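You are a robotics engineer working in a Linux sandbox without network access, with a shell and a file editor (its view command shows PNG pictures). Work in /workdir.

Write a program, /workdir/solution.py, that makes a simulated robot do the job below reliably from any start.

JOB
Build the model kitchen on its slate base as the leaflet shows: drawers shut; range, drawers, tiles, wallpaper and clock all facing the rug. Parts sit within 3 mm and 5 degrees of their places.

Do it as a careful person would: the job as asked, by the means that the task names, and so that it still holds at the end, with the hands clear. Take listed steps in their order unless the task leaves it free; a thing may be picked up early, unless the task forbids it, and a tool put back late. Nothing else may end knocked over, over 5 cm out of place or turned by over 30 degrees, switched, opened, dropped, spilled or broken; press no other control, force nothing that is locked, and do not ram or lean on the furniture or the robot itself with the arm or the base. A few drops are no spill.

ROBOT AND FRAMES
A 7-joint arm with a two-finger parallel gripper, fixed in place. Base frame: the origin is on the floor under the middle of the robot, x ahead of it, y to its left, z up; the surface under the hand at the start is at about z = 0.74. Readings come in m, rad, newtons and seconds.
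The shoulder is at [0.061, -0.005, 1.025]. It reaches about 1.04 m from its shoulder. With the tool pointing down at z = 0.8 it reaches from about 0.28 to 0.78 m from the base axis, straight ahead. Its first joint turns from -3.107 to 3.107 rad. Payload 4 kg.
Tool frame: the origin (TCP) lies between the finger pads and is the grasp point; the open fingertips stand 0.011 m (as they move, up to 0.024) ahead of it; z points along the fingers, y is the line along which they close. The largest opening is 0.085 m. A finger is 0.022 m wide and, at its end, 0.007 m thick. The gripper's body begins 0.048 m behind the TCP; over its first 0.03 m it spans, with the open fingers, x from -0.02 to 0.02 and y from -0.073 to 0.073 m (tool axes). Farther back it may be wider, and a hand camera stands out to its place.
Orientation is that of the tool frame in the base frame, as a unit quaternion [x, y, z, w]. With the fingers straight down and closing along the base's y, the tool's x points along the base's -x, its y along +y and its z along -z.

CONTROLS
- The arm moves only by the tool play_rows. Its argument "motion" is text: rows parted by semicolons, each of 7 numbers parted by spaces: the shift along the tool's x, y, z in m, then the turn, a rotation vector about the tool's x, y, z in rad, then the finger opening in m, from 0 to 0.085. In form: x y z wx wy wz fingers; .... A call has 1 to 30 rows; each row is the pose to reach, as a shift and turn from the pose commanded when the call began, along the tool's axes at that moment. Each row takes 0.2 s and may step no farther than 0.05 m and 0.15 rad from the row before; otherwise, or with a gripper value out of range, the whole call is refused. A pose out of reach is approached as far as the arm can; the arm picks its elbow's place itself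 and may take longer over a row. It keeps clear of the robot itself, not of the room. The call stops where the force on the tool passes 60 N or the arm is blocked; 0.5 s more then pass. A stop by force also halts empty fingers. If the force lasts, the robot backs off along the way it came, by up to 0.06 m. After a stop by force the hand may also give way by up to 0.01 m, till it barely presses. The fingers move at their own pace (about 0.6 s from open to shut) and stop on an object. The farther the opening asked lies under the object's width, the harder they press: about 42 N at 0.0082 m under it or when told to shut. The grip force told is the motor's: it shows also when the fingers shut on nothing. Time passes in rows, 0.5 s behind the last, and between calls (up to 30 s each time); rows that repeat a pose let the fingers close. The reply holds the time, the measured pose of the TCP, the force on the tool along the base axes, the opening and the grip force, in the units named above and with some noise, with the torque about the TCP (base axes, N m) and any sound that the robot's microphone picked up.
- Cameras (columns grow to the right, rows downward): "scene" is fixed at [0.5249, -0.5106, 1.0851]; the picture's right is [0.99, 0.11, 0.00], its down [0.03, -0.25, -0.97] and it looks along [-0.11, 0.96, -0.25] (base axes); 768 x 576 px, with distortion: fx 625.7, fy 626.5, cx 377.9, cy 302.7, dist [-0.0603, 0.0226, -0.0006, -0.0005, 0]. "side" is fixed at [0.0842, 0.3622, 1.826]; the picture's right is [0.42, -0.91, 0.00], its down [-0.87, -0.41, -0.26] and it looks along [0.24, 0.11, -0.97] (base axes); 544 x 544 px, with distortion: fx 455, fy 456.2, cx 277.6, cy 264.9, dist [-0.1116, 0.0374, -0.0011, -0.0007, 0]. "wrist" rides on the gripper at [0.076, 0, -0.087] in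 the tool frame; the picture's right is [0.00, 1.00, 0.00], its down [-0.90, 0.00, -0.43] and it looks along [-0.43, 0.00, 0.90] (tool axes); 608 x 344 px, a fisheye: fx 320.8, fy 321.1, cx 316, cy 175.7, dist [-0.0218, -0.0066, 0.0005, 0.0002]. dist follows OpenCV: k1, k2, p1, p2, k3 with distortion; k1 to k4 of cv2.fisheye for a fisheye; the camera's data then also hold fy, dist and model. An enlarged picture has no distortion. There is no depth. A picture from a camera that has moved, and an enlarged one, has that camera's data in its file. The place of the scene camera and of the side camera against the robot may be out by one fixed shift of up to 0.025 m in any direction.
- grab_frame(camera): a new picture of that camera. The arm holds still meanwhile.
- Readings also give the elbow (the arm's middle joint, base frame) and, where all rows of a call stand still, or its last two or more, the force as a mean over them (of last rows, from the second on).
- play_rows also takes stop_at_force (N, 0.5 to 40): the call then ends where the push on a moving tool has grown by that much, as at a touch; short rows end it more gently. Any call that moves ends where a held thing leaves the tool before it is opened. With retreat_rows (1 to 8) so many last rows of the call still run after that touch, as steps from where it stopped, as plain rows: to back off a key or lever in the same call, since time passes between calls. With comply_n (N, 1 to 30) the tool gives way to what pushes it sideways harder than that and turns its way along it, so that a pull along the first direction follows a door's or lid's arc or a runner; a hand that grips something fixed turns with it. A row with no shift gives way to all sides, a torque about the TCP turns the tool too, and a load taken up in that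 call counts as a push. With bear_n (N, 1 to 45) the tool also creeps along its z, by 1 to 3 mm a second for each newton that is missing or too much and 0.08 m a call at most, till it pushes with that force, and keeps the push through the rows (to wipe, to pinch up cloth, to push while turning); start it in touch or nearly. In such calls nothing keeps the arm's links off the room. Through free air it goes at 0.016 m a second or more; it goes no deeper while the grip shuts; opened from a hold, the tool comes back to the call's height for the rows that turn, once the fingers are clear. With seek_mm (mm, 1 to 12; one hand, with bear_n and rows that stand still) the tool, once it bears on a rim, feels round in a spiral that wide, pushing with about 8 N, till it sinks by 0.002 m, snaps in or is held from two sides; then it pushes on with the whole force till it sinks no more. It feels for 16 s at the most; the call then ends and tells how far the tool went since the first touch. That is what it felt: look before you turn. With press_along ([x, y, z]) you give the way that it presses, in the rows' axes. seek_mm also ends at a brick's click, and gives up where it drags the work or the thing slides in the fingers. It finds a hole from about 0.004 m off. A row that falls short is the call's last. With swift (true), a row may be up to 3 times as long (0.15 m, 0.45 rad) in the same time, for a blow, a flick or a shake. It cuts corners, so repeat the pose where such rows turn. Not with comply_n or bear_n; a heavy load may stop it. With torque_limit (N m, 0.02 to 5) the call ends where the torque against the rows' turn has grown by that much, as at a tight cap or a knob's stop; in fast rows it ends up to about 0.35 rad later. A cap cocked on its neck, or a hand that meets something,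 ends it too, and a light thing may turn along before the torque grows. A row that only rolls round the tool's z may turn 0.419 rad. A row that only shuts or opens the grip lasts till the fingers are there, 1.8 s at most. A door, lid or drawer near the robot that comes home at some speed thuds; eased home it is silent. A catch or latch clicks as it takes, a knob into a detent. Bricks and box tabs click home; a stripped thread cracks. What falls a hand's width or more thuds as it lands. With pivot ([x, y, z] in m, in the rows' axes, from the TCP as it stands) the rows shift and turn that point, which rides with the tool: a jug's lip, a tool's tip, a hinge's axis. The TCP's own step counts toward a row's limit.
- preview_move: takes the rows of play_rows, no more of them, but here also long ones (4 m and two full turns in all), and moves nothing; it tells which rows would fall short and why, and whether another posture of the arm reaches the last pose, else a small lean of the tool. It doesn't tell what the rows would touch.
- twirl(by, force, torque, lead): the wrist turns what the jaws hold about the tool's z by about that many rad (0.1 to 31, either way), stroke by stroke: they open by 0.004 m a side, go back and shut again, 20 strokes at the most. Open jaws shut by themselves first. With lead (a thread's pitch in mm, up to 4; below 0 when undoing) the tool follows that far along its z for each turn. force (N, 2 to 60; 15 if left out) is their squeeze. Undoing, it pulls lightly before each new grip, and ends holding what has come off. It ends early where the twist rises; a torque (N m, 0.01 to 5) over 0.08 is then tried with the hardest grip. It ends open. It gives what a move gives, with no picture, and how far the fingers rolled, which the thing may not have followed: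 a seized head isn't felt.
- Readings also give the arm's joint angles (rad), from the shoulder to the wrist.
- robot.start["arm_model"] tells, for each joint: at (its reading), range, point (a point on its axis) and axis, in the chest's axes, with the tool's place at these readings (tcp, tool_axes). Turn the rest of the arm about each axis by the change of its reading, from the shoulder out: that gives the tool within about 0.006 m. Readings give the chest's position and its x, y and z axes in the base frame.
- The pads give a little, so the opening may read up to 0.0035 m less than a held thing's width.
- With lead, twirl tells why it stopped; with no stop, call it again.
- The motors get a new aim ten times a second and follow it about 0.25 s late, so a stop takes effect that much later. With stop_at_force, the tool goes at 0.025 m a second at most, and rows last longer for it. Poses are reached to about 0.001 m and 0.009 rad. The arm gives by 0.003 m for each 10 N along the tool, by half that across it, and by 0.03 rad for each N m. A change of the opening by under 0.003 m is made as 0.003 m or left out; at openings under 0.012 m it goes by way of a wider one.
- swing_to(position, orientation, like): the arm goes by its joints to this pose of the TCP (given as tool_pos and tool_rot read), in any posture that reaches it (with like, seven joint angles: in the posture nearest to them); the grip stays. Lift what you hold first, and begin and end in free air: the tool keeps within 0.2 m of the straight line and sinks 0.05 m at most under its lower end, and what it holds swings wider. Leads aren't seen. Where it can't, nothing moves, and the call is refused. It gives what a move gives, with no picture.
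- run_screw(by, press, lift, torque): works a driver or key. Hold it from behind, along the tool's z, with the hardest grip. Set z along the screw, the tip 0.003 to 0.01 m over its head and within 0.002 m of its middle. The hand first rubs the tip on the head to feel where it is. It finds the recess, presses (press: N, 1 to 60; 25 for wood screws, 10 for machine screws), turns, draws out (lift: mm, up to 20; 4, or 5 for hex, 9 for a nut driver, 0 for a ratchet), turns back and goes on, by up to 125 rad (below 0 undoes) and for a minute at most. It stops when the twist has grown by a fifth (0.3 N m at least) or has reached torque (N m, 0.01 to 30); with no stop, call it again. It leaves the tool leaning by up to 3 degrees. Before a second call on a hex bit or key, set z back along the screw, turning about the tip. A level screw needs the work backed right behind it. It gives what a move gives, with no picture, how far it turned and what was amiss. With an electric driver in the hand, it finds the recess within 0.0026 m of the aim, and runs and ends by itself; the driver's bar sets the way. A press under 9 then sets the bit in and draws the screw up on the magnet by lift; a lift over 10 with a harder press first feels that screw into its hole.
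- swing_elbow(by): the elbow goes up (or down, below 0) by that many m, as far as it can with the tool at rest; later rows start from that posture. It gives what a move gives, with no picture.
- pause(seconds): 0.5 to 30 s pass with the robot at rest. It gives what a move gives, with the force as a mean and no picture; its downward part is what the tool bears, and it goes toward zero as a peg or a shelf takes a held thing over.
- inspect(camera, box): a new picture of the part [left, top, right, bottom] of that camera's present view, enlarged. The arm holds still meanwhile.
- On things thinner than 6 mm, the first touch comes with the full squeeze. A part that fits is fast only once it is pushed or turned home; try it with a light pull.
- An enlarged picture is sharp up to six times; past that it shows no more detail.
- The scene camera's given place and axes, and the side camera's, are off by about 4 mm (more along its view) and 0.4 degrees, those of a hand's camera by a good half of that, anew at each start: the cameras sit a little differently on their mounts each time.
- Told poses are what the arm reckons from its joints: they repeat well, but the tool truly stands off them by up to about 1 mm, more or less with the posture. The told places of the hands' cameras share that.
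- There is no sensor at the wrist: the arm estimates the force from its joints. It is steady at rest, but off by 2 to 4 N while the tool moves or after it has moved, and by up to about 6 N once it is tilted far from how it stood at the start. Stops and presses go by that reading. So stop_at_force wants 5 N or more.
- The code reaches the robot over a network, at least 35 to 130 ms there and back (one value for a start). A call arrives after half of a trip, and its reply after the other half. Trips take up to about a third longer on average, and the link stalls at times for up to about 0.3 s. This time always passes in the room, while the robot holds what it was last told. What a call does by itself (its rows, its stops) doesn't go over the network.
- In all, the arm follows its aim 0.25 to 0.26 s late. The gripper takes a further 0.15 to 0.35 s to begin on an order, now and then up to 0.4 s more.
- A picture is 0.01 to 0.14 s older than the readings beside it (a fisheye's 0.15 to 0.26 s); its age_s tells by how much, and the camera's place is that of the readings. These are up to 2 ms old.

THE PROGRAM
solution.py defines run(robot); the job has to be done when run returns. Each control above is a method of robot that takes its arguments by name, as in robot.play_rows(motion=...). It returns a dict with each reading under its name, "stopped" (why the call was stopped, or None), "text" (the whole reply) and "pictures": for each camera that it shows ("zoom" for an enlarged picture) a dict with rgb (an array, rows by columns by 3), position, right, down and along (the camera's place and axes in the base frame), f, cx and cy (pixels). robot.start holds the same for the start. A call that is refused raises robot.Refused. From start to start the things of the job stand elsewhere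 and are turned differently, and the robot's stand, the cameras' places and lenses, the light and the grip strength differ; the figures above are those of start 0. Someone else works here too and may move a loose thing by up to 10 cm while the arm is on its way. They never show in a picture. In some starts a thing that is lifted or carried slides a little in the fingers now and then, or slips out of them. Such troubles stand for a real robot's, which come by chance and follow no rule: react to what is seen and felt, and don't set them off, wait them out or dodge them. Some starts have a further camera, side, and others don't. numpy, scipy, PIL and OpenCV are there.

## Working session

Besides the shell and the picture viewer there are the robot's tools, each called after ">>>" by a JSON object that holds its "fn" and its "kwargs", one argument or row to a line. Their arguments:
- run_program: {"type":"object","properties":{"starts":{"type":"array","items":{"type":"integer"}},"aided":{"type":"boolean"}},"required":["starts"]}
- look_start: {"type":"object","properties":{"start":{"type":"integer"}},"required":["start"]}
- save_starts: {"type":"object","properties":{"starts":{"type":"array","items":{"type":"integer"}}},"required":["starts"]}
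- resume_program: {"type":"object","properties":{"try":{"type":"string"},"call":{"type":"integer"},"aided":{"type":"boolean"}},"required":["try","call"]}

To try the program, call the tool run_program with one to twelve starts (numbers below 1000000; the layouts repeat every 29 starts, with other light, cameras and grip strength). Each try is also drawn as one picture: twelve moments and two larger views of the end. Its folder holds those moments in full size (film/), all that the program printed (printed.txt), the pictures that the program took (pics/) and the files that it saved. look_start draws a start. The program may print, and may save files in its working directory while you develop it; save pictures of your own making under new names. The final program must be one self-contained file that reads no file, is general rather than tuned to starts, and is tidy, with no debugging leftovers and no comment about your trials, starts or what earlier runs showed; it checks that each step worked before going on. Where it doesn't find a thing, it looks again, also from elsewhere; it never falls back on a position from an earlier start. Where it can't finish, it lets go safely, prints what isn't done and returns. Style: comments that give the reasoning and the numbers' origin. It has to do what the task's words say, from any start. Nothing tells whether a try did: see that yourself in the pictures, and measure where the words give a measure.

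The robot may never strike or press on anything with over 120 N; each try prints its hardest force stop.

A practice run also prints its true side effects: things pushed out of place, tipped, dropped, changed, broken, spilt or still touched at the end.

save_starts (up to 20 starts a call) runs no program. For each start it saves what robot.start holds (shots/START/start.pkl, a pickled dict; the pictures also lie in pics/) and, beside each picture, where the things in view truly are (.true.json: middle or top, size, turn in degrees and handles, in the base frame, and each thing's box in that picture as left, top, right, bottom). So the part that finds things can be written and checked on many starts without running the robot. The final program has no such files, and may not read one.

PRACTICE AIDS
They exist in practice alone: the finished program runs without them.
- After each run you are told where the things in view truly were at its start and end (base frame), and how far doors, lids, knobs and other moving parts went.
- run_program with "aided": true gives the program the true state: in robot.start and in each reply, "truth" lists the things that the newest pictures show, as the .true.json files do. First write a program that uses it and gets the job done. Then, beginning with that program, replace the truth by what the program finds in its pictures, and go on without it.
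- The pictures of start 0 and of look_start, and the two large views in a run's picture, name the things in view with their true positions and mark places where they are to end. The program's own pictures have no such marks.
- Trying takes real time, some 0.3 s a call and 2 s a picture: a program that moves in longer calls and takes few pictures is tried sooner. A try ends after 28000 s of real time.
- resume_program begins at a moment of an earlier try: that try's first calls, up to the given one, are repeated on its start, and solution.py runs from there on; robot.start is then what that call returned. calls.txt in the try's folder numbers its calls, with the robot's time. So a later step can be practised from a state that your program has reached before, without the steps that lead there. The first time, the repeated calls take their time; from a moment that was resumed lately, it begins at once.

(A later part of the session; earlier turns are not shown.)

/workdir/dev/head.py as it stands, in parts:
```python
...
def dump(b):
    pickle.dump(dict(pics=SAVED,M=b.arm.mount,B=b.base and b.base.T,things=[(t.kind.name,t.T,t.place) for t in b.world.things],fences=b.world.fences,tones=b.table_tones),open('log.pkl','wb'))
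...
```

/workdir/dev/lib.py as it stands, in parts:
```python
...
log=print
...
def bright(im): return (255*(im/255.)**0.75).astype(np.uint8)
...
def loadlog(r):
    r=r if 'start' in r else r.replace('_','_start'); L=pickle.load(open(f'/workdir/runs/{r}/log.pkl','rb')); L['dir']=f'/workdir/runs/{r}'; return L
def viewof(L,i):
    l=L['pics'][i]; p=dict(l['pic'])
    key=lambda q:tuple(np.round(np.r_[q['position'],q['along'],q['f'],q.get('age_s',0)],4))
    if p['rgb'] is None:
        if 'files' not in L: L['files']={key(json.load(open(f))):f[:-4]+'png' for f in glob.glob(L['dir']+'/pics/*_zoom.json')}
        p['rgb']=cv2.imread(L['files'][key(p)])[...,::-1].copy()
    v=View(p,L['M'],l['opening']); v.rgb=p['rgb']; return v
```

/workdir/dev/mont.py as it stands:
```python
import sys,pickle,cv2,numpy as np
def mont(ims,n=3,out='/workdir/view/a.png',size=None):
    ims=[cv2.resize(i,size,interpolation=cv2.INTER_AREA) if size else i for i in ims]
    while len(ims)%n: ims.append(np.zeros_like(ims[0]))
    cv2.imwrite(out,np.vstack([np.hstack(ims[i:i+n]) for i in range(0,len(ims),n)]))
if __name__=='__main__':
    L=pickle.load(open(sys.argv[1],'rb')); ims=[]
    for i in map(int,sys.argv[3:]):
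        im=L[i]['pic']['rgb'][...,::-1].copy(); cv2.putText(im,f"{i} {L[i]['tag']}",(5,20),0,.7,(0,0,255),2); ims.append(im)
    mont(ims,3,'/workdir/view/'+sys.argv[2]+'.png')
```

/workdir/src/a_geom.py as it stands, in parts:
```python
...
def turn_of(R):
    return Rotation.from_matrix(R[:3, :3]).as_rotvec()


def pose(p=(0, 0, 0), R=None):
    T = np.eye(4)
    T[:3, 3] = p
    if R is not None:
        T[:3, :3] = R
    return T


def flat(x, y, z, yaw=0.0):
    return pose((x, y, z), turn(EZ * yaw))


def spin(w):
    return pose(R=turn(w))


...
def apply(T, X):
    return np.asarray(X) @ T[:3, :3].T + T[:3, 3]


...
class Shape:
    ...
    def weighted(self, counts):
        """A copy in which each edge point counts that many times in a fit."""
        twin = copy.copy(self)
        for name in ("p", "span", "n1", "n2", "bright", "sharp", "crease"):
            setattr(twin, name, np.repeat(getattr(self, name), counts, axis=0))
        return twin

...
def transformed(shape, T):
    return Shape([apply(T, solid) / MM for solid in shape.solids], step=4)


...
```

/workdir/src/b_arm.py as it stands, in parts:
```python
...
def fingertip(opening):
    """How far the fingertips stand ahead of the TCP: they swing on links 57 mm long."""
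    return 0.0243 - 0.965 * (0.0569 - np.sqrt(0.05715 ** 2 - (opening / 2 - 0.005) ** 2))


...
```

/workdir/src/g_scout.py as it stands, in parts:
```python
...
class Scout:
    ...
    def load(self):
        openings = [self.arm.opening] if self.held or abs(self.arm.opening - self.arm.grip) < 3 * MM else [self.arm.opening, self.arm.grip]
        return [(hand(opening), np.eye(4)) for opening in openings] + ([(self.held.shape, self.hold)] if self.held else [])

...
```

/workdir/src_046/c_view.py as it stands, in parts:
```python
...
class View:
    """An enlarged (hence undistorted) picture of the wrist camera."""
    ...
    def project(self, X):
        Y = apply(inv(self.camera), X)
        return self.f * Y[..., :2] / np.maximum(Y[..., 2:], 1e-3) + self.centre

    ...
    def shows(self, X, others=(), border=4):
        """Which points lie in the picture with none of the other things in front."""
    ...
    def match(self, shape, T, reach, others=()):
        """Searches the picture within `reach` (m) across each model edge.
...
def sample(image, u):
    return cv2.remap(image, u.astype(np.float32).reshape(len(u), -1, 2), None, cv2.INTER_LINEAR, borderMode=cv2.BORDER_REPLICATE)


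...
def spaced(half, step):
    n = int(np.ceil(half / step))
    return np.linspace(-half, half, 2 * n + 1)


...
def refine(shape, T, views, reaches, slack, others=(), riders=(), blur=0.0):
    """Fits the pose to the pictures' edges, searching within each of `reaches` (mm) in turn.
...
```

View /workdir/view/a.png

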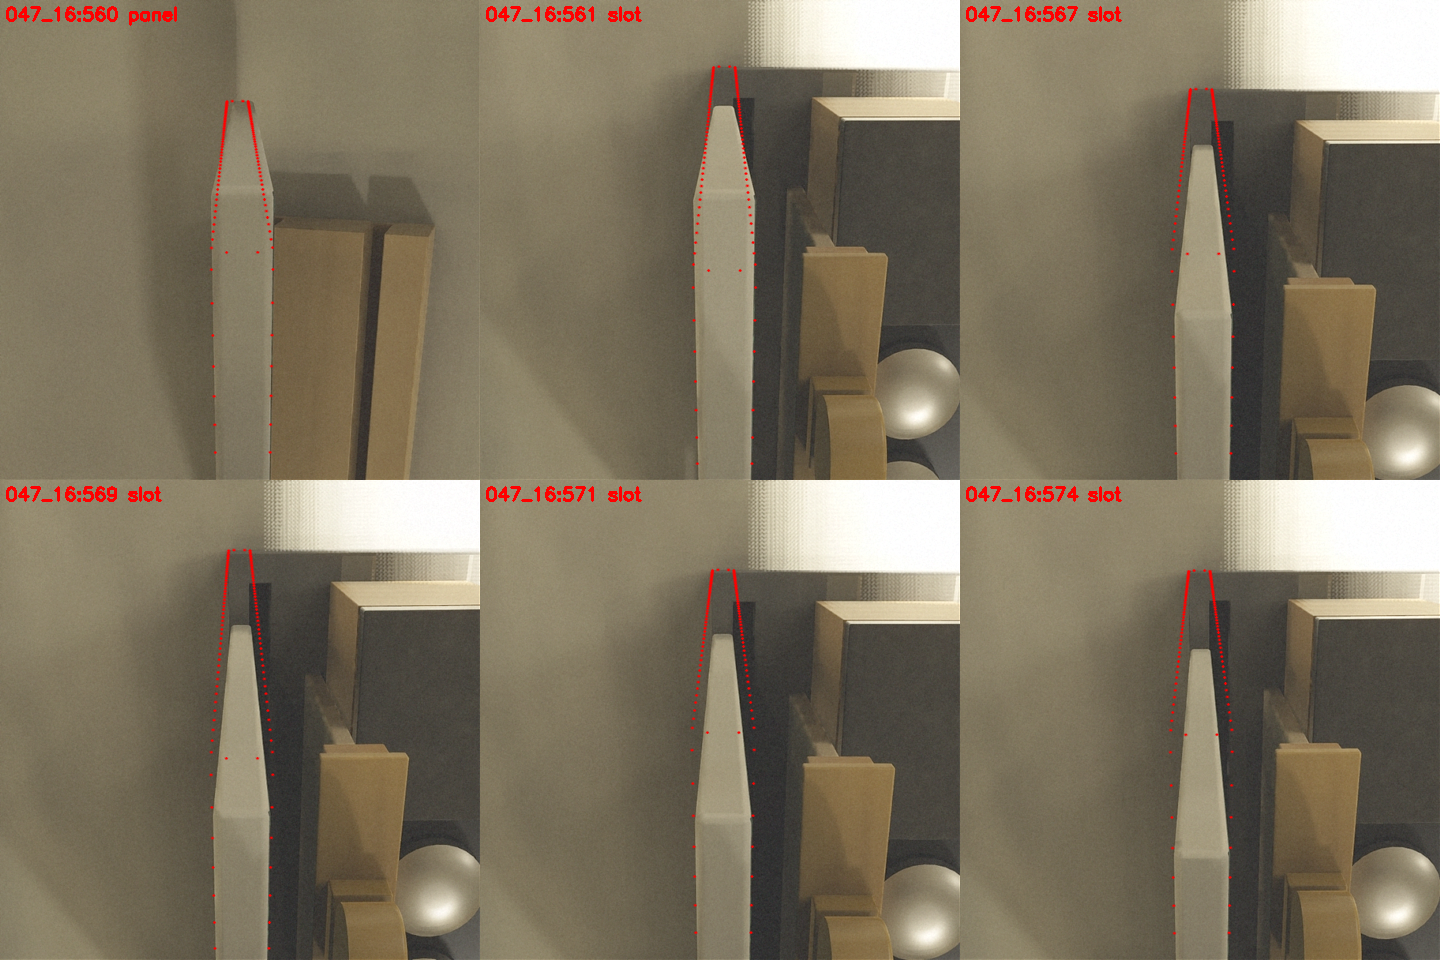

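```bash
cd /workdir; cat dev/lib.py | head -70; cat dev/head.py; nproc; free -g | head -2
```

```text
import sys,pickle,glob,time,json,os,traceback
SAVED=[]; NOTE=[]; KNOWN={'time_s','tool_pos','tool_rot','wrist_force','ft_torque','opening','grasp_force','joint angles','elbow','chest position','chest axes','text','pictures','stopped','arm_model','truth','mean force',"joints allow a turn about the tool's z of"}
log=print
for _f in sorted(glob.glob('/workdir/src/[a-z]_*.py')): exec(compile(open(_f).read(),_f,'exec'))
sys.path.insert(0,'/workdir/dev')
from mont import mont
np.set_printoptions(precision=2,suppress=True,linewidth=180)
def loadrun(d,M=None):
    L=pickle.load(open(d+'/log.pkl','rb')); M=np.eye(4) if M is None else M; V=[]
    for l in L['pics']: v=View(l['pic'],M,l['opening']); v.tag=l['tag']; V.append(v)
    return L,V
def untone(t):
    m,a,b=t[...,0],t[...,1]/1.5,t[...,2]; g=m-(a-b)/3
    return np.clip(np.exp(np.stack([g-b,g,g+a],-1))-12,0,255).astype(np.uint8)
def bright(im): return (255*(im/255.)**0.75).astype(np.uint8)
def draw(v,items,crop=True,size=608,m=20,dot=14):
    lo=np.zeros(2); hi=v.size*1.
    if crop:
        us=np.vstack([v.project(apply(T,s.corners)) for s,T in items]); lo=np.maximum(us.min(0)-m,0); hi=np.minimum(us.max(0)+m,v.size)
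    k=size/max(max(hi-lo),10)
    im=bright(cv2.warpAffine(v.rgb[...,::-1],np.array([[k,0,-k*lo[0]],[0,k,-k*lo[1]]]),(size,size),flags=cv2.INTER_CUBIC)).copy()
    for n,(s,T) in enumerate(items):
        i=v.outline(s,T,items[:n]+items[n+1:])
        for u in (v.project(apply(T,s.p[i]))-lo)*k: cv2.circle(im,(int(u[0]*16),int(u[1]*16)),dot,(0,0,255),-1,cv2.LINE_AA,4)
    return im
def truth(s):
    th={}
    for f in glob.glob(f'/workdir/shots/{s%29}/pics/*.true.json'):
        for t in json.load(open(f))['things']: th[(t['name'],*t['centre'])]=t
    return list(th.values())
def loadlog(r):
    r=r if 'start' in r else r.replace('_','_start'); L=pickle.load(open(f'/workdir/runs/{r}/log.pkl','rb')); L['dir']=f'/workdir/runs/{r}'; return L
def viewof(L,i):
    l=L['pics'][i]; p=dict(l['pic'])
    key=lambda q:tuple(np.round(np.r_[q['position'],q['along'],q['f'],q.get('age_s',0)],4))
    if p['rgb'] is None:
        if 'files' not in L: L['files']={key(json.load(open(f))):f[:-4]+'png' for f in glob.glob(L['dir']+'/pics/*_zoom.json')}
        p['rgb']=cv2.imread(L['files'][key(p)])[...,::-1].copy()
    v=View(p,L['M'],l['opening']); v.rgb=p['rgb']; return v
exec(open('/workdir/dev/lib.py').read())
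START=int(os.getcwd().split('start')[-1]); LOG=open('log.txt','w'); ROBOT=[]
def log(*a):
    print(f"[{ROBOT[0].arm.reply['time_s']:.0f}]" if ROBOT else '',*a,file=LOG,flush=True)
def dump(b):
    pickle.dump(dict(pics=SAVED,M=b.arm.mount,B=b.base and b.base.T,things=[(t.kind.name,t.T,t.place) for t in b.world.things],fences=b.world.fences,tones=b.table_tones),open('log.pkl','wb'))
NAME={'model unit carcass':CARCASS,'model drawer':DRAWER,'model worktop':WORKTOP,'model range':RANGE,'model scone board':SCONES,'model hotplate lid':LID,'model tile panel':TILES,'model wallpaper wall':WALL}
def compare(b):
    out=[]
    for t in truth(START):
        k=NAME[t['name']]; c=np.array(t['centre'][:2]); m=min(b.world.all(k),key=lambda x:np.linalg.norm(x.centre[:2]-c),default=None)
        if m is None: out.append(k.name[:4]+' MISSING'); continue
        d=np.linalg.norm(m.centre[:2]-c)/MM; a=wrap((yaw_of(m.T)-t['yaw']*DEG)*k.turns)/max(k.turns,1)/DEG
        if d>2.5 or abs(a)>2: out.append(f"{k.name[:4]} {d:.1f}mm {a:.0f}deg")
    log('COMPARE',out)
class Counted:
    """counts calls so that checkpoints can be resumed"""
    def __init__(s,r,n=0): s.r=r; s.n=n; s.start=r.start; s.Refused=r.Refused
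    def __getattr__(s,k):
        f=getattr(s.r,k)
        def g(**kw):
            s.n+=1; return f(**kw)
        return g
KINDS={k.name:k for k in list(globals().values()) if isinstance(k,Kind)}
def checkpoint(b,name):
    a=b.arm; th=b.world.things
    st=dict(n=b.robot.n,things=[(t.kind.name,{k:v for k,v in t.__dict__.items() if k not in('kind','shape','support')},th.index(t.support) if getattr(t,'support',None) else None) for t in th],fences=b.world.fences,table=b.world.table,
            arm={k:getattr(a,k) for k in('lens','mount','offset','aim','grip','reply')},start=b.robot.start,
            b={k:v for k,v in b.__dict__.items() if k not in('robot','arm','world','base','held','trace','reserved','lost')})
    pickle.dump(st,open(f'cp_{name}.pkl','wb')); log('CHECKPOINT',name,b.robot.n)
def restore(cls,robot,path):
    st=pickle.load(open('/workdir/runs/'+path,'rb')); r=Counted(robot,st['n']); r.start=st['start']; b=cls(r); ROBOT.append(b)
    b.arm.__dict__.update(st['arm']); b.arm.note(st['arm']['reply']); b.__dict__.update(st['b']); b.world.fences=st['fences']; b.world.table=st.get('table',st['b'].get('table'))
    for n,d,_ in st['things']:
        t=b.world.add(KINDS.get(n) or Kind("scene camera", Shape([box(-80, 80, -80, 80, -350, 80)], step=20)),None); t.__dict__.update(d)
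    for t,(_,_,k) in zip(b.world.things,st['things']):
        if k is not None: t.support=b.world.things[k]
    b.base=b.world.all(BASE)[0]
    return b
def snap(b,name,X,half=0.16,cam='scene'):
    p=b.robot.start['pictures'][cam]; d=X-p['position']; z=d@p['along']
    u=np.array([d@p['right'],d@p['down']])/z*p['f']+[p['cx'],p['cy']]; s=half/z*p['f']; W=np.array(p['rgb'].shape[1::-1])
    u=np.clip(u,s,W-s); r=b.robot.inspect(camera=cam,box=[int(v) for v in (*(u-s),*(u+s))])
    cv2.imwrite(f'my_{name}.png',r['pictures']['zoom']['rgb'][...,::-1])
def wobble(b,thing,place,width):
    T0=b.arm.aim; tg=b.base.T@place.T; side=np.sign((inv(tg)@T0)[0,0])
    def top():
        v=b.arm.picture(apply(b.arm.tool,(0.03,0,0.0)),0.035); X=np.array([[side*thing.shape.hi[0]-side*0.012,0,thing.shape.hi[2] if thing.kind in IN_RACK else 0.0173]])
        sh=thing.shape.weighted((np.abs(thing.shape.p[:,2]-X[0,2])<1e-4).astype(int))
        f=max((refine(sh,tg@flat(0,y*MM,0),[v],(1,0.7,0.5),(0.1*MM,MM,0,0,0,0.003)) for y in np.arange(-5,5.1,1)),key=lambda f:f.share)
        return round((inv(tg)@f.T)[1,3]/MM,2),round(f.share,2)
    log('WOBBLE first',top(),'hand',apply(inv(tg),b.arm.tool[:3,3])[1]/MM)
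    for off in (0,1.2,-1.2,2.2,-2.2,0):
        b.arm.set_grip(width-2*MM)
        b.move([moved(T0,tg[:3,1]*(off+2)*MM),moved(T0,tg[:3,1]*off*MM)] if off==0 else [moved(T0,tg[:3,1]*off*MM)],pressing=True) if 0 else b.move([moved(T0,tg[:3,1]*off*MM)],pressing=True)
        a=top(); b.arm.set_grip(width+14*MM); c=top(); b.arm.pause(3); log('WOBBLE',off,'held',a,'free',c,'later',top())
_log=log; TROUBLES=[0]
def log(*a):
    _log(*a); TROUBLES[0]+=bool(a) and a[0]=='TROUBLE'
    if ROBOT and a and (a[0]=='TROUBLE' or str(a[0]).startswith('hunt')) and (ROBOT[0].arm.reply['time_s']>LIMIT[0] or TROUBLES[0]>LIMIT[1] or 'nowhere' in str(a[1:])): raise SystemError('dev abort')
LIMIT=[4500,12]
2
               total        used        free      shared  buff/cache   available
Mem:               3           0           3           0           0           3
```

```bash
cd /workdir; cat > dev/p1.py <<'EOF'
exec(open('/workdir/dev/lib.py').read())
K={k.name:k for k in (TILES,WALL)}
data=[]
for d in sorted(glob.glob('runs/04[4-9]_start*')):
    if not os.path.exists(d+'/log.pkl'): continue
    r=os.path.basename(d); L=loadlog(r)
    for i,l in enumerate(L['pics']):
        if 'hold' in l and l.get('fits') and l['fits'][-1][0] in K:
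            try: v=viewof(L,i)
            except Exception as e: continue
            data.append(dict(r=r,i=i,pic={**l['pic'],'rgb':v.rgb},M=L['M'],opening=l['opening'],hold=l['hold'],kind=l['fits'][-1][0],T=l['fits'][-1][1],tag=l['tag']))
print(len(data)); pickle.dump(data,open('dev/panels.pkl','wb'))
import collections
print(collections.Counter(d['r'] for d in data))
EOF
python3 dev/p1.py; ls -la dev/panels.pkl
```

```text
312
Counter({'047_start16': 40, '046_start7': 25, '045_start11': 24, '047_start19': 22, '045_start8': 16, '046_start5': 16, '046_start12': 15, '045_start13': 14, '047_start4': 13, '045_start2': 12, '045_start3': 12, '046_start9': 12, '047_start0': 12, '047_start17': 12, '047_start6': 12, '046_start1': 10, '047_start15': 10, '047_start20': 10, '047_start18': 7, '045_start6': 6, '046_start0': 6, '046_start6': 6})
-rw-r--r-- 1 agent agent 346244358 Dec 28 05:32 dev/panels.pkl
```

```bash
cd /workdir; cat > dev/p2.py <<'EOF'
exec(open('/workdir/dev/lib.py').read())
K={k.name:k for k in (TILES,WALL)}
data=pickle.load(open('dev/panels.pkl','rb'))
def setup(d):
    v=View(d['pic'],d['M'],d['opening']); v.rgb=d['pic']['rgb']; kind=K[d['kind']]; hold=d['hold']; side=np.sign(hold[0,0])
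    tip=apply(inv(hold),EZ*fingertip(d['opening'])); grip=pose(np.array([tip[0],0,(tip[2]+kind.shape.hi[2])/2]))
    shape=transformed(kind.shape,inv(grip)); shape.grazing=0.0
    top, end = shape.p[:, 2] > shape.hi[2] - 0.1 * MM, side * shape.p[:, 0] > (side * shape.corners[:, 0]).max() - 0.1 * MM
    toe = end & (shape.p[:, 2] < shape.lo[2] + 0.1 * MM)
    return v,kind,side,grip,shape,v.tool@hold@grip,top,end,toe
def isnip(k):
    d=data[k]; 
    if d['tag']!='panel': return False
    return k+1<len(data) and data[k+1]['tag']=='panel' and data[k+1]['r']==d['r'] and data[k+1]['i']==d['i']+1
if __name__=='__main__':
  out=[]
  for k,d in enumerate(data):
    if isnip(k): continue
    v,kind,side,grip,shape,before,top,end,toe=setup(d)
    foot=shape.weighted(np.where(toe,4,end|top&(side*shape.p[:,0]>0.02))); long=shape.weighted(1*(top!=end)); across=(0,0.3*MM,0,0.02,0,0.005)
    T=refine(long,before,[v],(2.5,1.2,0.7),across).T; twists=np.arange(-8,13,0.25); xs=np.arange(-12,13,2)
    E=np.array([[refine(foot,T@pose(EX*side*x*MM)@spin(EY*-side*t*DEG),[v],(0.5,),np.zeros(6)).evidence/MM for t in twists] for x in xs])
    out.append((k,E,T)); a,b=np.unravel_index(E.argmax(),E.shape); D=inv(before)@d['T']@grip
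    print(k,d['r'][1:3]+'_'+d['r'][9:],d['i'],d['kind'][:4],'old %.1f'%(-side*turn_of(D)[1]/DEG),'x0: %.1f %.0f'%(twists[E[6].argmax()],E[6].max()),'best',xs[a],twists[b],'%.0f'%E.max(),flush=True)
  pickle.dump(out,open('dev/p2.pkl','wb'))
EOF
time python3 dev/p2.py > /tmp/p2.txt; awk '{printf "%s%s", $0, (NR%2? "   | ":"\n")}' /tmp/p2.txt | sed 's/old //g; s/best //g; s/x0: //g' | head -130
```

```text
2 45_11 243 tile 0.4 0.5 56 -2 1.5 76   | 3 45_11 244 tile 0.0 0.0 63 -2 1.0 77
4 45_11 246 tile -0.6 -0.5 44 -2 0.5 56   | 5 45_11 248 tile 0.0 0.0 56 -2 1.0 70
8 45_11 326 wall -4.2 1.5 29 6 0.0 39   | 9 45_11 327 wall -4.6 7.2 20 10 4.25 32
10 45_11 329 wall 7.1 -0.5 39 8 -0.75 44   | 11 45_11 331 wall -0.4 -0.8 39 8 -2.75 55
12 45_11 332 wall 3.2 0.5 39 6 1.25 49   | 13 45_11 334 wall 3.6 3.5 23 4 2.25 29
14 45_11 336 wall 3.5 3.5 31 4 2.25 34   | 15 45_11 338 wall 1.3 -2.5 31 4 0.0 46
16 45_11 340 wall 3.4 10.5 24 2 2.75 36   | 17 45_11 342 wall 1.7 1.8 38 6 -0.25 47
18 45_11 344 wall 1.0 -1.8 4 8 -0.5 8   | 19 45_11 345 wall 1.0 1.0 23 0 1.0 23
20 45_11 347 wall 0.6 0.2 40 -10 -0.5 47   | 21 45_11 349 wall -1.0 -0.2 41 2 -1.5 45
22 45_11 351 wall -2.7 -2.8 44 4 -4.0 64   | 23 45_11 353 wall 0.0 1.8 61 4 -1.25 74
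26 45_13 332 tile -2.6 0.0 45 -2 1.0 48   | 27 45_13 333 tile 0.1 0.0 43 -8 4.25 61
28 45_13 335 tile -2.3 -2.2 44 -6 0.75 60   | 29 45_13 337 tile 0.0 0.0 48 -6 3.0 54
32 45_13 455 wall -0.2 -0.2 51 -4 1.0 56   | 33 45_13 456 wall 0.1 0.0 47 -4 1.25 54
34 45_13 458 wall -0.1 -1.0 40 -2 0.5 72   | 35 45_13 460 wall 1.0 1.0 54 -2 0.75 71
36 45_13 462 wall -0.6 0.2 52 2 -1.25 60   | 37 45_13 464 wall 0.0 0.0 61 -4 1.25 68
40 45_2 252 tile -0.3 -0.2 56 -2 0.75 72   | 41 45_2 253 tile 2.9 3.0 53 -2 4.0 71
42 45_2 255 tile -0.9 -1.0 46 -2 0.0 52   | 43 45_2 257 tile 0.0 0.0 55 -2 3.75 66
46 45_2 360 wall 0.1 -1.5 39 -2 0.75 44   | 47 45_2 361 wall 0.1 0.0 60 0 0.0 60
48 45_2 363 wall 0.2 0.2 55 -2 0.75 68   | 49 45_2 365 wall 0.0 0.0 64 0 0.0 64
52 45_3 253 tile 0.7 0.8 69 0 0.75 69   | 53 45_3 254 tile 0.0 0.0 70 0 0.0 70
54 45_3 256 tile 0.1 0.0 63 0 0.0 63   | 55 45_3 258 tile 0.0 0.0 66 0 0.0 66
58 45_3 336 wall 0.1 -3.0 33 -2 0.75 40   | 59 45_3 337 wall 0.0 0.0 50 -2 0.75 53
60 45_3 339 wall -0.1 0.0 47 -2 0.5 75   | 61 45_3 341 wall 0.1 0.0 56 -2 0.75 72
64 45_6 270 tile 0.5 0.5 62 0 0.5 62   | 65 45_6 271 tile 3.8 3.8 63 0 3.75 63
66 45_6 273 tile -0.1 0.0 64 -2 1.0 67   | 67 45_6 275 tile 0.0 0.0 67 0 0.0 67
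70 45_8 250 tile -0.6 -0.8 46 -4 1.5 58   | 71 45_8 251 tile 0.0 0.0 60 -2 1.0 68
72 45_8 253 tile -0.6 -0.8 41 -2 0.5 51   | 73 45_8 255 tile -0.0 0.0 55 -2 1.0 62
76 45_8 333 wall -0.9 -2.8 29 -6 -0.25 45   | 77 45_8 334 wall 0.2 3.2 34 -6 2.0 68
78 45_8 336 wall 3.2 3.2 40 4 -2.25 46   | 79 45_8 338 wall -4.2 -4.2 43 -4 -3.0 68
80 45_8 340 wall -0.8 -0.8 45 4 -2.0 48   | 81 45_8 342 wall 1.2 1.2 50 -4 1.25 57
82 45_8 344 wall -1.2 3.5 29 -2 -0.5 47   | 83 45_8 346 wall 0.1 0.0 44 -4 1.25 60
86 46_0 260 tile 0.2 0.2 51 -2 1.25 54   | 87 46_0 261 tile 0.0 0.0 48 0 0.0 48
88 46_0 263 tile 0.0 0.0 58 0 0.0 58   | 89 46_0 265 tile 0.0 0.0 58 0 0.0 58
92 46_1 285 tile 0.6 0.5 73 0 0.5 73   | 93 46_1 286 tile 0.0 0.0 73 0 0.0 73
94 46_1 288 tile 0.1 0.0 68 0 0.0 68   | 95 46_1 290 tile 0.0 0.0 68 0 0.0 68
96 46_1 366 wall 0.0 0.0 66 0 0.0 66   | 97 46_1 367 wall 0.1 0.0 58 2 -0.5 59
98 46_1 369 wall 0.0 0.0 72 0 0.0 72   | 99 46_1 371 wall 0.0 0.0 72 0 0.0 72
102 46_12 240 tile -0.1 0.0 60 -2 1.0 67   | 103 46_12 241 tile 0.0 0.0 68 0 0.0 68
104 46_12 243 tile 0.1 0.0 63 0 0.0 63   | 105 46_12 245 tile 0.0 0.0 67 0 0.0 67
108 46_12 362 wall 1.8 -5.8 46 4 -1.5 49   | 109 46_12 363 wall 0.1 0.0 46 4 -1.25 58
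110 46_12 365 wall 0.4 0.5 44 4 -0.75 57   | 111 46_12 367 wall 1.2 0.0 52 4 -1.25 65
112 46_12 369 wall -0.9 3.2 38 2 -1.5 63   | 113 46_12 371 wall 0.1 0.0 49 4 -1.25 62
114 46_12 373 wall 0.0 0.0 55 4 -1.25 69   | 117 46_5 463 tile -1.4 1.2 51 -2 2.25 53
118 46_5 464 tile 0.0 0.0 53 -2 1.0 70   | 119 46_5 466 tile -0.6 -0.5 37 -2 0.5 54
120 46_5 468 tile 0.0 0.0 44 -4 3.5 54   | 121 46_5 469 tile -0.0 0.0 40 -2 1.0 59
122 46_5 471 tile -0.3 -0.2 39 -2 0.75 59   | 123 46_5 473 tile 0.0 0.0 43 -2 1.0 52
126 46_5 551 wall -1.6 -1.5 40 4 -2.75 41   | 127 46_5 552 wall 2.8 2.8 39 -4 1.25 58
128 46_5 554 wall -2.6 -2.5 36 8 -5.0 40   | 129 46_5 556 wall -0.3 -0.2 49 -4 1.0 53
130 46_5 558 wall 0.0 0.0 47 -4 1.25 73   | 133 46_6 299 tile -0.2 -0.2 47 -2 0.75 55
134 46_6 300 tile 0.0 0.0 53 -2 1.0 58   | 135 46_6 302 tile -0.1 0.0 52 -2 1.0 60
136 46_6 304 tile -0.0 0.0 59 -2 1.0 66   | 139 46_7 271 tile 2.0 2.0 55 2 1.0 60
140 46_7 272 tile 0.0 0.0 61 2 -1.0 67   | 141 46_7 274 tile 1.1 1.0 47 2 0.0 61
142 46_7 276 tile 1.2 1.2 58 2 0.25 64   | 143 46_7 278 tile 1.2 1.2 59 2 0.0 65
144 46_7 280 tile 1.0 1.0 68 2 0.0 73   | 145 46_7 282 tile 1.0 1.0 72 0 1.0 72
146 46_7 284 tile 1.0 1.0 75 0 1.0 75   | 147 46_7 285 tile 0.1 0.0 68 2 -1.0 77
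148 46_7 287 tile 1.0 1.0 78 0 1.0 78   | 149 46_7 289 tile 1.0 1.0 82 0 1.0 82
150 46_7 291 tile 0.6 0.5 79 0 0.5 79   | 151 46_7 293 tile 0.6 0.5 64 0 0.5 64
152 46_7 295 tile 0.0 0.0 70 0 0.0 70   | 155 46_7 373 wall 1.2 1.8 30 6 1.0 46
156 46_7 374 wall 2.0 2.0 47 12 0.25 53   | 157 46_7 376 wall 3.0 0.2 49 8 0.5 59
158 46_7 378 wall -0.2 3.8 43 6 -2.0 63   | 159 46_7 380 wall 3.2 1.2 44 4 2.0 56
160 46_7 382 wall -0.5 -0.5 57 0 -0.5 57   | 161 46_7 384 wall 0.0 0.0 51 4 2.75 56
164 46_9 309 tile -0.6 -0.5 56 -2 0.5 67   | 165 46_9 310 tile 0.0 0.0 57 -2 1.0 65
166 46_9 312 tile -0.5 -0.5 50 -2 0.5 55   | 167 46_9 314 tile 0.0 1.8 45 -2 3.0 51
170 46_9 392 wall 0.8 0.8 46 0 0.75 46   | 171 46_9 393 wall 0.1 0.0 55 0 0.0 55
172 46_9 395 wall 0.1 0.0 52 2 -0.5 66   | 173 46_9 397 wall 0.1 0.0 62 0 0.0 62
176 47_0 260 tile 0.3 0.2 46 -2 1.25 46   | 177 47_0 261 tile 0.0 0.0 41 0 0.0 41
178 47_0 263 tile -0.1 6.2 34 -10 0.5 38   | 179 47_0 265 tile -0.0 0.0 40 -2 3.25 43
182 47_0 343 wall 0.6 0.5 52 0 0.5 52   | 183 47_0 344 wall 0.0 0.0 67 0 0.0 67
184 47_0 346 wall 0.2 0.2 54 2 -0.5 57   | 185 47_0 348 wall 0.0 0.0 60 4 -1.25 61
188 47_15 243 tile 0.2 0.2 59 -2 1.25 74   | 189 47_15 244 tile 0.0 0.0 63 -2 1.0 66
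190 47_15 246 tile -0.0 0.0 65 -2 1.0 72   | 191 47_15 248 tile 0.0 0.0 62 -2 1.0 67
192 47_15 354 wall 0.2 -0.5 56 -2 0.75 60   | 193 47_15 355 wall 0.0 0.0 71 0 0.0 71
194 47_15 357 wall 0.1 0.0 68 0 0.0 68   | 195 47_15 359 wall 0.0 0.0 71 0 0.0 71
198 47_16 243 tile -0.4 -0.5 45 -4 1.75 68   | 199 47_16 244 tile -0.0 0.0 59 -2 1.0 73
200 47_16 246 tile -0.3 -0.2 57 -2 0.75 71   | 201 47_16 248 tile 0.0 0.0 53 -2 1.0 60
204 47_16 560 wall 2.2 2.2 39 8 -0.25 56   | 205 47_16 561 wall 3.8 0.0 51 4 -1.25 60
206 47_16 563 wall 3.2 -2.0 39 10 0.0 55   | 207 47_16 565 wall 3.9 -4.5 34 12 0.0 51
208 47_16 567 wall 3.2 -2.2 37 8 -4.75 43   | 209 47_16 569 wall 3.4 -4.0 44 0 -4.0 44
210 47_16 571 wall 3.0 2.8 38 -12 0.5 66   | 211 47_16 573 wall 3.2 -5.2 41 -12 -1.5 50
212 47_16 574 wall 3.2 3.2 32 6 -6.5 41   | 213 47_16 576 wall 3.7 3.8 35 12 0.0 39
214 47_16 578 wall 2.9 -0.2 29 8 1.0 32   | 215 47_16 580 wall 3.2 3.0 23 -8 5.75 27
216 47_16 582 wall 3.0 3.2 22 -6 5.25 29   | 217 47_16 583 wall 3.6 3.2 16 -2 4.25 29
218 47_16 585 wall 3.7 3.8 30 -4 5.0 41   | 219 47_16 587 wall 3.7 0.2 37 2 3.0 39
220 47_16 589 wall 2.6 0.2 19 -2 3.25 29   | 221 47_16 591 wall 3.2 3.2 20 10 0.0 35
222 47_16 593 wall 3.2 2.0 14 2 2.5 27   | 223 47_16 595 wall 3.7 3.8 19 10 0.5 22
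224 47_16 596 wall 4.4 -1.0 21 10 1.25 36   | 225 47_16 598 wall 4.0 4.0 19 10 0.25 27
226 47_16 599 wall 4.7 -2.0 16 6 2.75 30   | 227 47_16 601 wall 4.4 3.8 17 12 0.5 22
228 47_16 603 wall -0.3 -3.8 15 12 -7.5 16   | 229 47_16 604 wall -2.6 -8.0 16 -10 -3.5 29
230 47_16 606 wall -2.2 -3.5 27 -6 2.0 29   | 231 47_16 608 wall 4.0 4.0 26 -6 6.0 28
232 47_16 610 wall 3.2 3.2 19 -4 4.5 25   | 233 47_16 611 wall 3.5 3.5 25 8 1.0 31
234 47_16 613 wall 3.6 -2.0 17 12 -0.5 25   | 235 47_16 615 wall 3.0 3.0 18 8 1.0 24
238 47_17 243 tile -1.3 -1.2 45 -2 -0.25 53   | 239 47_17 244 tile 0.0 0.0 54 -2 1.0 71
240 47_17 246 tile -0.6 -0.5 48 -2 0.5 60   | 241 47_17 248 tile 0.0 0.0 52 -4 4.0 60
244 47_17 326 wall -0.0 0.0 53 0 0.0 53   | 245 47_17 327 wall 0.1 0.0 62 0 0.0 62
246 47_17 329 wall -0.0 0.0 69 0 0.0 69   | 247 47_17 331 wall 0.0 0.0 71 0 0.0 71
250 47_18 230 tile -0.1 0.0 46 -4 2.0 71   | 251 47_18 231 tile 2.6 2.5 59 -4 4.75 69
252 47_18 233 tile -0.9 -1.0 53 -4 1.25 72   | 253 47_18 235 tile -0.7 -0.8 56 -2 0.25 70
254 47_18 237 tile 0.0 0.0 55 -2 1.0 68   | 257 47_19 254 tile -1.7 -1.8 41 -4 2.0 48
258 47_19 255 tile -0.0 0.0 49 -4 2.0 66   | 259 47_19 257 tile -1.7 5.2 35 -4 5.75 43
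260 47_19 259 tile -1.5 -1.5 36 -6 1.5 38   | 261 47_19 261 tile -1.6 5.5 36 -4 0.5 49
262 47_19 263 tile -1.1 0.8 33 -4 3.75 46   | 263 47_19 265 tile -1.8 -1.8 38 -2 2.25 49
264 47_19 267 tile -1.2 -1.2 32 -2 2.75 46   | 265 47_19 268 tile -1.4 -1.5 44 -2 1.75 52
266 47_19 270 tile -0.8 -0.8 47 -2 0.25 63   | 267 47_19 272 tile -0.9 1.2 35 -2 0.25 46
268 47_19 274 tile -1.2 -1.2 47 -2 -0.25 57   | 269 47_19 276 tile -0.8 -0.8 47 -2 0.25 57
270 47_19 278 tile 0.0 0.0 35 -4 3.75 50   | 273 47_19 356 wall -0.6 -4.0 36 6 -2.5 42
274 47_19 357 wall 0.1 0.0 36 -2 0.75 68   | 275 47_19 359 wall -0.5 -0.5 56 0 -0.5 56
276 47_19 361 wall 0.0 0.0 60 -2 0.75 62   | 279 47_20 250 tile -1.1 -1.0 54 -4 1.0 60
280 47_20 251 tile 0.0 0.0 56 -2 1.0 65   | 281 47_20 253 tile -0.8 1.5 52 -2 0.25 57
282 47_20 255 tile 0.0 0.0 54 -4 2.0 62   | 283 47_20 331 wall -0.2 -0.5 57 0 -0.5 57
284 47_20 332 wall 0.4 0.2 47 -2 1.0 71   | 285 47_20 334 wall -0.2 -0.2 61 0 -0.25 61
286 47_20 336 wall 0.0 0.0 64 0 0.0 64   | 289 47_4 285 tile -0.1 0.0 54 -4 2.0 71
290 47_4 286 tile 0.0 0.0 57 -2 1.0 67   | 291 47_4 288 tile -0.6 -0.5 54 -2 0.5 69
292 47_4 290 tile 0.0 0.0 57 -2 1.0 65   | 295 47_4 398 wall 0.9 0.2 45 2 -1.25 49
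296 47_4 399 wall 0.1 0.0 53 2 -0.5 54   | 297 47_4 401 wall 3.4 3.0 51 2 2.75 56
298 47_4 403 wall -0.6 -0.5 62 2 -1.25 68   | 299 47_4 405 wall 0.1 0.0 69 0 0.0 69
302 47_6 241 tile 0.3 0.2 59 0 0.25 59   | 303 47_6 242 tile 0.0 0.0 61 0 0.0 61
304 47_6 244 tile -0.0 0.0 58 0 0.0 58   | 305 47_6 246 tile -0.0 0.0 62 -2 1.0 63
308 47_6 324 wall -0.1 -3.5 24 -6 1.0 49   | 309 47_6 325 wall 1.8 1.8 35 -4 4.5 61
310 47_6 327 wall -0.3 -0.2 59 -4 1.0 75   | 311 47_6 329 wall 0.0 0.0 57 -4 1.25 72
real	5m8.182s
user	5m7.572s
sys	0m0.563s
```

```bash
cd /workdir; cat > dev/p3.py <<'EOF'
__name__='x'
exec(open('/workdir/dev/p2.py').read())
R={k:(E,T) for k,E,T in pickle.load(open('dev/p2.pkl','rb'))}
twists=np.arange(-8,13,0.25); xs=np.arange(-12,13,2); ims=[]
for k in map(int,sys.argv[1:]):
    d=data[k]; v,kind,side,grip,shape,before,top,end,toe=setup(d); E,T=R[k]; a,b=np.unravel_index(E.argmax(),E.shape)
    U=T@pose(EX*side*xs[a]*MM)@spin(EY*-side*twists[b]*DEG); O=d['T']@grip
    im=bright(v.rgb[...,::-1]).copy()
    pts=np.array([[side*(side*shape.corners[:,0]).max(),0,shape.hi[2]],[side*(side*shape.corners[:,0]).max(),0,shape.lo[2]]])
    uc=v.project(apply(U,pts))
    for P,c,s in((U,(0,0,255),1),(O,(255,0,0),-1)):
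        for u in v.project(apply(P,pts)): cv2.line(im,(int(u[0]+s*45),int(u[1])),(int(u[0]+s*70),int(u[1])),c,2)
    x0=int(np.clip(uc[0,0]-75,0,im.shape[1]-150)); im=cv2.resize(im[:int(im.shape[0]*0.8),x0:x0+150],None,fx=1.0,fy=1.0); cv2.putText(im,str(k),(3,18),0,.6,(0,0,255),2); ims.append(im)
print(v.rgb.shape,v.f)
n=10; rows=[np.hstack(ims[i:i+n]+[0*ims[0]]*(n-len(ims[i:i+n]))) for i in range(0,len(ims),n)]; cv2.imwrite('view/a.png',np.vstack(rows))
EOF
python3 dev/p3.py 27 43 120 178 179 241 259 161 156 20 77 9 13 16 18 21 78 128 205 210
```

```text
(608, 608, 3) 1001.4
```

View /workdir/view/a.png

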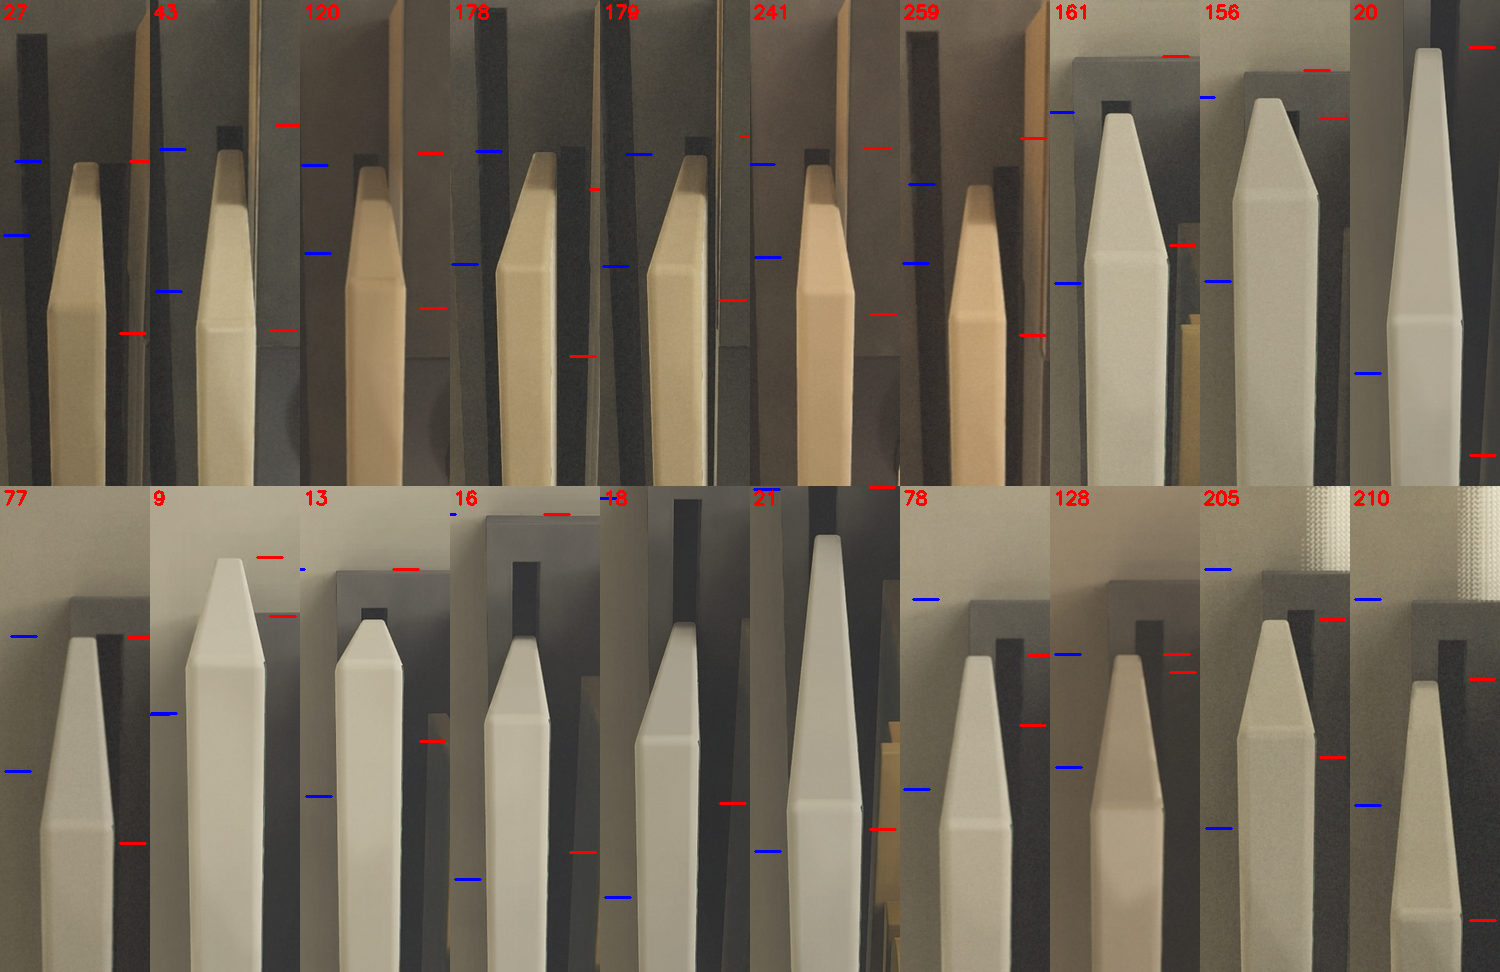

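```bash
cd /workdir; cat > dev/p4.py <<'EOF'
__name__='x'
exec(open('/workdir/dev/p2.py').read())
def edge_on(view, C, half, height):
    """How far out a panel's top corner and its toe stand from where the corner's pose C has them, how far aside the toe, and how much of the outline shows."""
    light = view.packed[..., 0] * TONE_STEP
    gx, gy = (cv2.Sobel(light, -1, *d, scale=1 / 8) for d in ((1, 0), (0, 1)))
    peaks = cv2.merge([g / (cv2.dilate(np.abs(g), np.ones(size)) + EDGE_CONTRAST) for g, size in ((gx, (1, 9)), (gy, (9, 1)))])
    def at(x, y, z):
        return view.project(apply(C, np.stack(np.broadcast_arrays(x, y, z), -1)))
    def along(a, b, axis, sign, darker, count):
        a, b = np.broadcast_arrays(a, b)
        u = a.reshape(-1, 1, 2) + (np.arange(count)[:, None] + 0.5) / count * (b - a).reshape(-1, 1, 2)
        seen = np.concatenate([sample(peaks, part)[..., axis] for part in np.array_split(u, 1 + len(u) // 30000)]) * sign
        return (np.maximum(seen, -darker * seen).mean(1).reshape(a.shape[:-1]) - BASELINE) * np.linalg.norm(b - a, axis=-1)
    corner, toe, aside = np.ix_(spaced(0.016, 0.5 * MM), spaced(0.04, 0.4 * MM), spaced(2.4 * MM, 0.3 * MM))
    score = TOE * along(at(toe, aside - 0.8 * half, -height), at(toe, aside + 0.8 * half, -height), 1, 1, 0, 5)
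    for y in (-half, half):
        inward = np.sign((at(0, 0, 0) - at(0, y, 0))[0])
        score = score + along(at(-0.022, y, 0), at(corner, y, 0), 0, inward, 1, 60) + along(at(corner, y, 0), at(toe, aside + y, -height), 0, inward, DARK, 20)
    score = np.where(at(toe, 0, -height)[..., 1] < at(corner, 0, 0)[..., 1] - 15, score, -1e9)
    score = score - 0.5 * (np.abs(corner) + np.abs(toe)) / MM
    i, j, k = np.unravel_index(score.argmax(), score.shape)
    return corner.flat[i], toe.flat[j], aside.flat[k], score.max()
BASELINE,TOE,DARK=0.3,4,0.5
def newfit(d):
    v,kind,side,grip,shape,before,top,end,toe=setup(d)
    L,h,H=kind.shape.hi
    tops=shape.weighted(1*(top&~end&(side*shape.p[:,0]<(side*shape.corners[:,0]).max()-0.008)))
    T=refine(shape.weighted(1*(top!=end)),before,[v],(2.5,1.2,0.7),(0,0.3*MM,0,0.02,0,0.005)).T
    T=refine(tops,T,[v],(0.7,0.4),(0,0.3*MM,0,0,0,0.005)).T
    i,X,n,off,w,ln=v.match(tops,T,0.4*MM)
    out=off*np.sign((n@T[:3,1])*tops.p[i,1]); dh=np.median(out) if len(i) else 0
    C=T@inv(grip)@pose((side*L,0,H),np.diag([side,side,1.]))
    return v,C,h,dh,H,edge_on(v,C,h+dh,H)
ks=[int(a) for a in sys.argv[1:]] or [k for k in range(len(data)) if not isnip(k)]
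ims=[]
for k in ks:
    d=data[k]; t0=time.time(); v,C,h,dh,H,(c,t,o,s)=newfit(d)
    im=bright(v.rgb[...,::-1]).copy(); uc,ut=v.project(apply(C,np.array([[c,0,0],[t,o,-H]])))
    for u in (uc,ut):
        for sg in (1,-1): cv2.line(im,(int(u[0]+sg*(44 if u is uc else 18)),int(u[1])),(int(u[0]+sg*60),int(u[1])),(0,0,255),2)
    x0=int(np.clip(uc[0]-60,0,im.shape[1]-120)); im=cv2.resize(im[:520,x0:x0+120],None,fx=SC,fy=SC,interpolation=cv2.INTER_AREA) if (SC:=1 if len(ks)<=26 else .55) else 0; cv2.putText(im,str(k),(3,14),0,.5,(0,0,255),1); ims.append(im)
    print(k,d['r'][1:3]+'_'+d['r'][9:],d['kind'][:1],'c%.1f t%.1f o%.1f dh%.2f s%.0f'%(c/MM,t/MM,o/MM,dh/MM,s),flush=True)
n=13 if len(ks)<=26 else 24
rows=[np.hstack(ims[i:i+n]+[0*ims[0]]*(n-len(ims[i:i+n]))) for i in range(0,len(ims),n)]
for p in range(0,len(rows),4): cv2.imwrite('view/%s.png'%'abcdef'[p//4],np.vstack(rows[p:p+4]))
EOF
time python3 dev/p4.py 27 43 120 178 179 241 259 161 156 20 77 9 13 16 18 21 78 128 205 210 8 76 108 204 308 26 | paste - - 
```

```text
27 45_13 t c-8.0 t0.0 o-0.3 dh0.13 s325	43 45_2 t c-4.0 t0.0 o0.0 dh0.14 s384
120 46_5 t c-4.0 t0.0 o0.3 dh0.15 s334	178 47_0 t c-0.5 t0.0 o-0.3 dh-0.02 s236
179 47_0 t c-0.5 t0.0 o-0.3 dh-0.02 s215	241 47_17 t c-4.0 t0.0 o0.3 dh0.12 s345
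259 47_19 t c-6.0 t-3.2 o-0.6 dh0.16 s334	161 46_7 w c1.5 t0.0 o0.0 dh0.09 s496
156 46_7 w c5.5 t6.4 o-2.4 dh0.08 s499	20 45_11 w c4.0 t-11.6 o-0.9 dh0.04 s517
77 45_8 w c-5.5 t0.4 o0.0 dh0.05 s470	9 45_11 w c5.0 t10.0 o0.0 dh0.15 s304
13 45_11 w c4.5 t-12.0 o0.6 dh-0.01 s149	16 45_11 w c5.5 t8.8 o-0.3 dh0.01 s174
18 45_11 w c13.0 t-40.0 o-2.4 dh-0.02 s102	21 45_11 w c4.0 t-13.2 o-0.6 dh0.02 s542
78 45_8 w c-5.0 t-3.2 o1.5 dh0.00 s448	128 46_5 w c-3.5 t-8.4 o-2.4 dh-0.01 s416
205 47_16 w c6.0 t0.0 o0.0 dh0.00 s508	210 47_16 w c-12.0 t-10.8 o0.0 dh-0.04 s415
8 45_11 w c5.5 t5.6 o-2.4 dh0.05 s342	76 45_8 w c-5.0 t-6.8 o-1.2 dh-0.02 s380
108 46_12 w c4.0 t2.4 o1.2 dh-0.08 s387	204 47_16 w c6.0 t3.6 o-2.4 dh0.02 s397
308 47_6 w c-3.0 t-2.8 o0.6 dh0.01 s239	26 45_13 t c-7.0 t-5.2 o-0.9 dh0.08 s334
real	0m9.511s
user	0m7.811s
sys	0m1.762s
```

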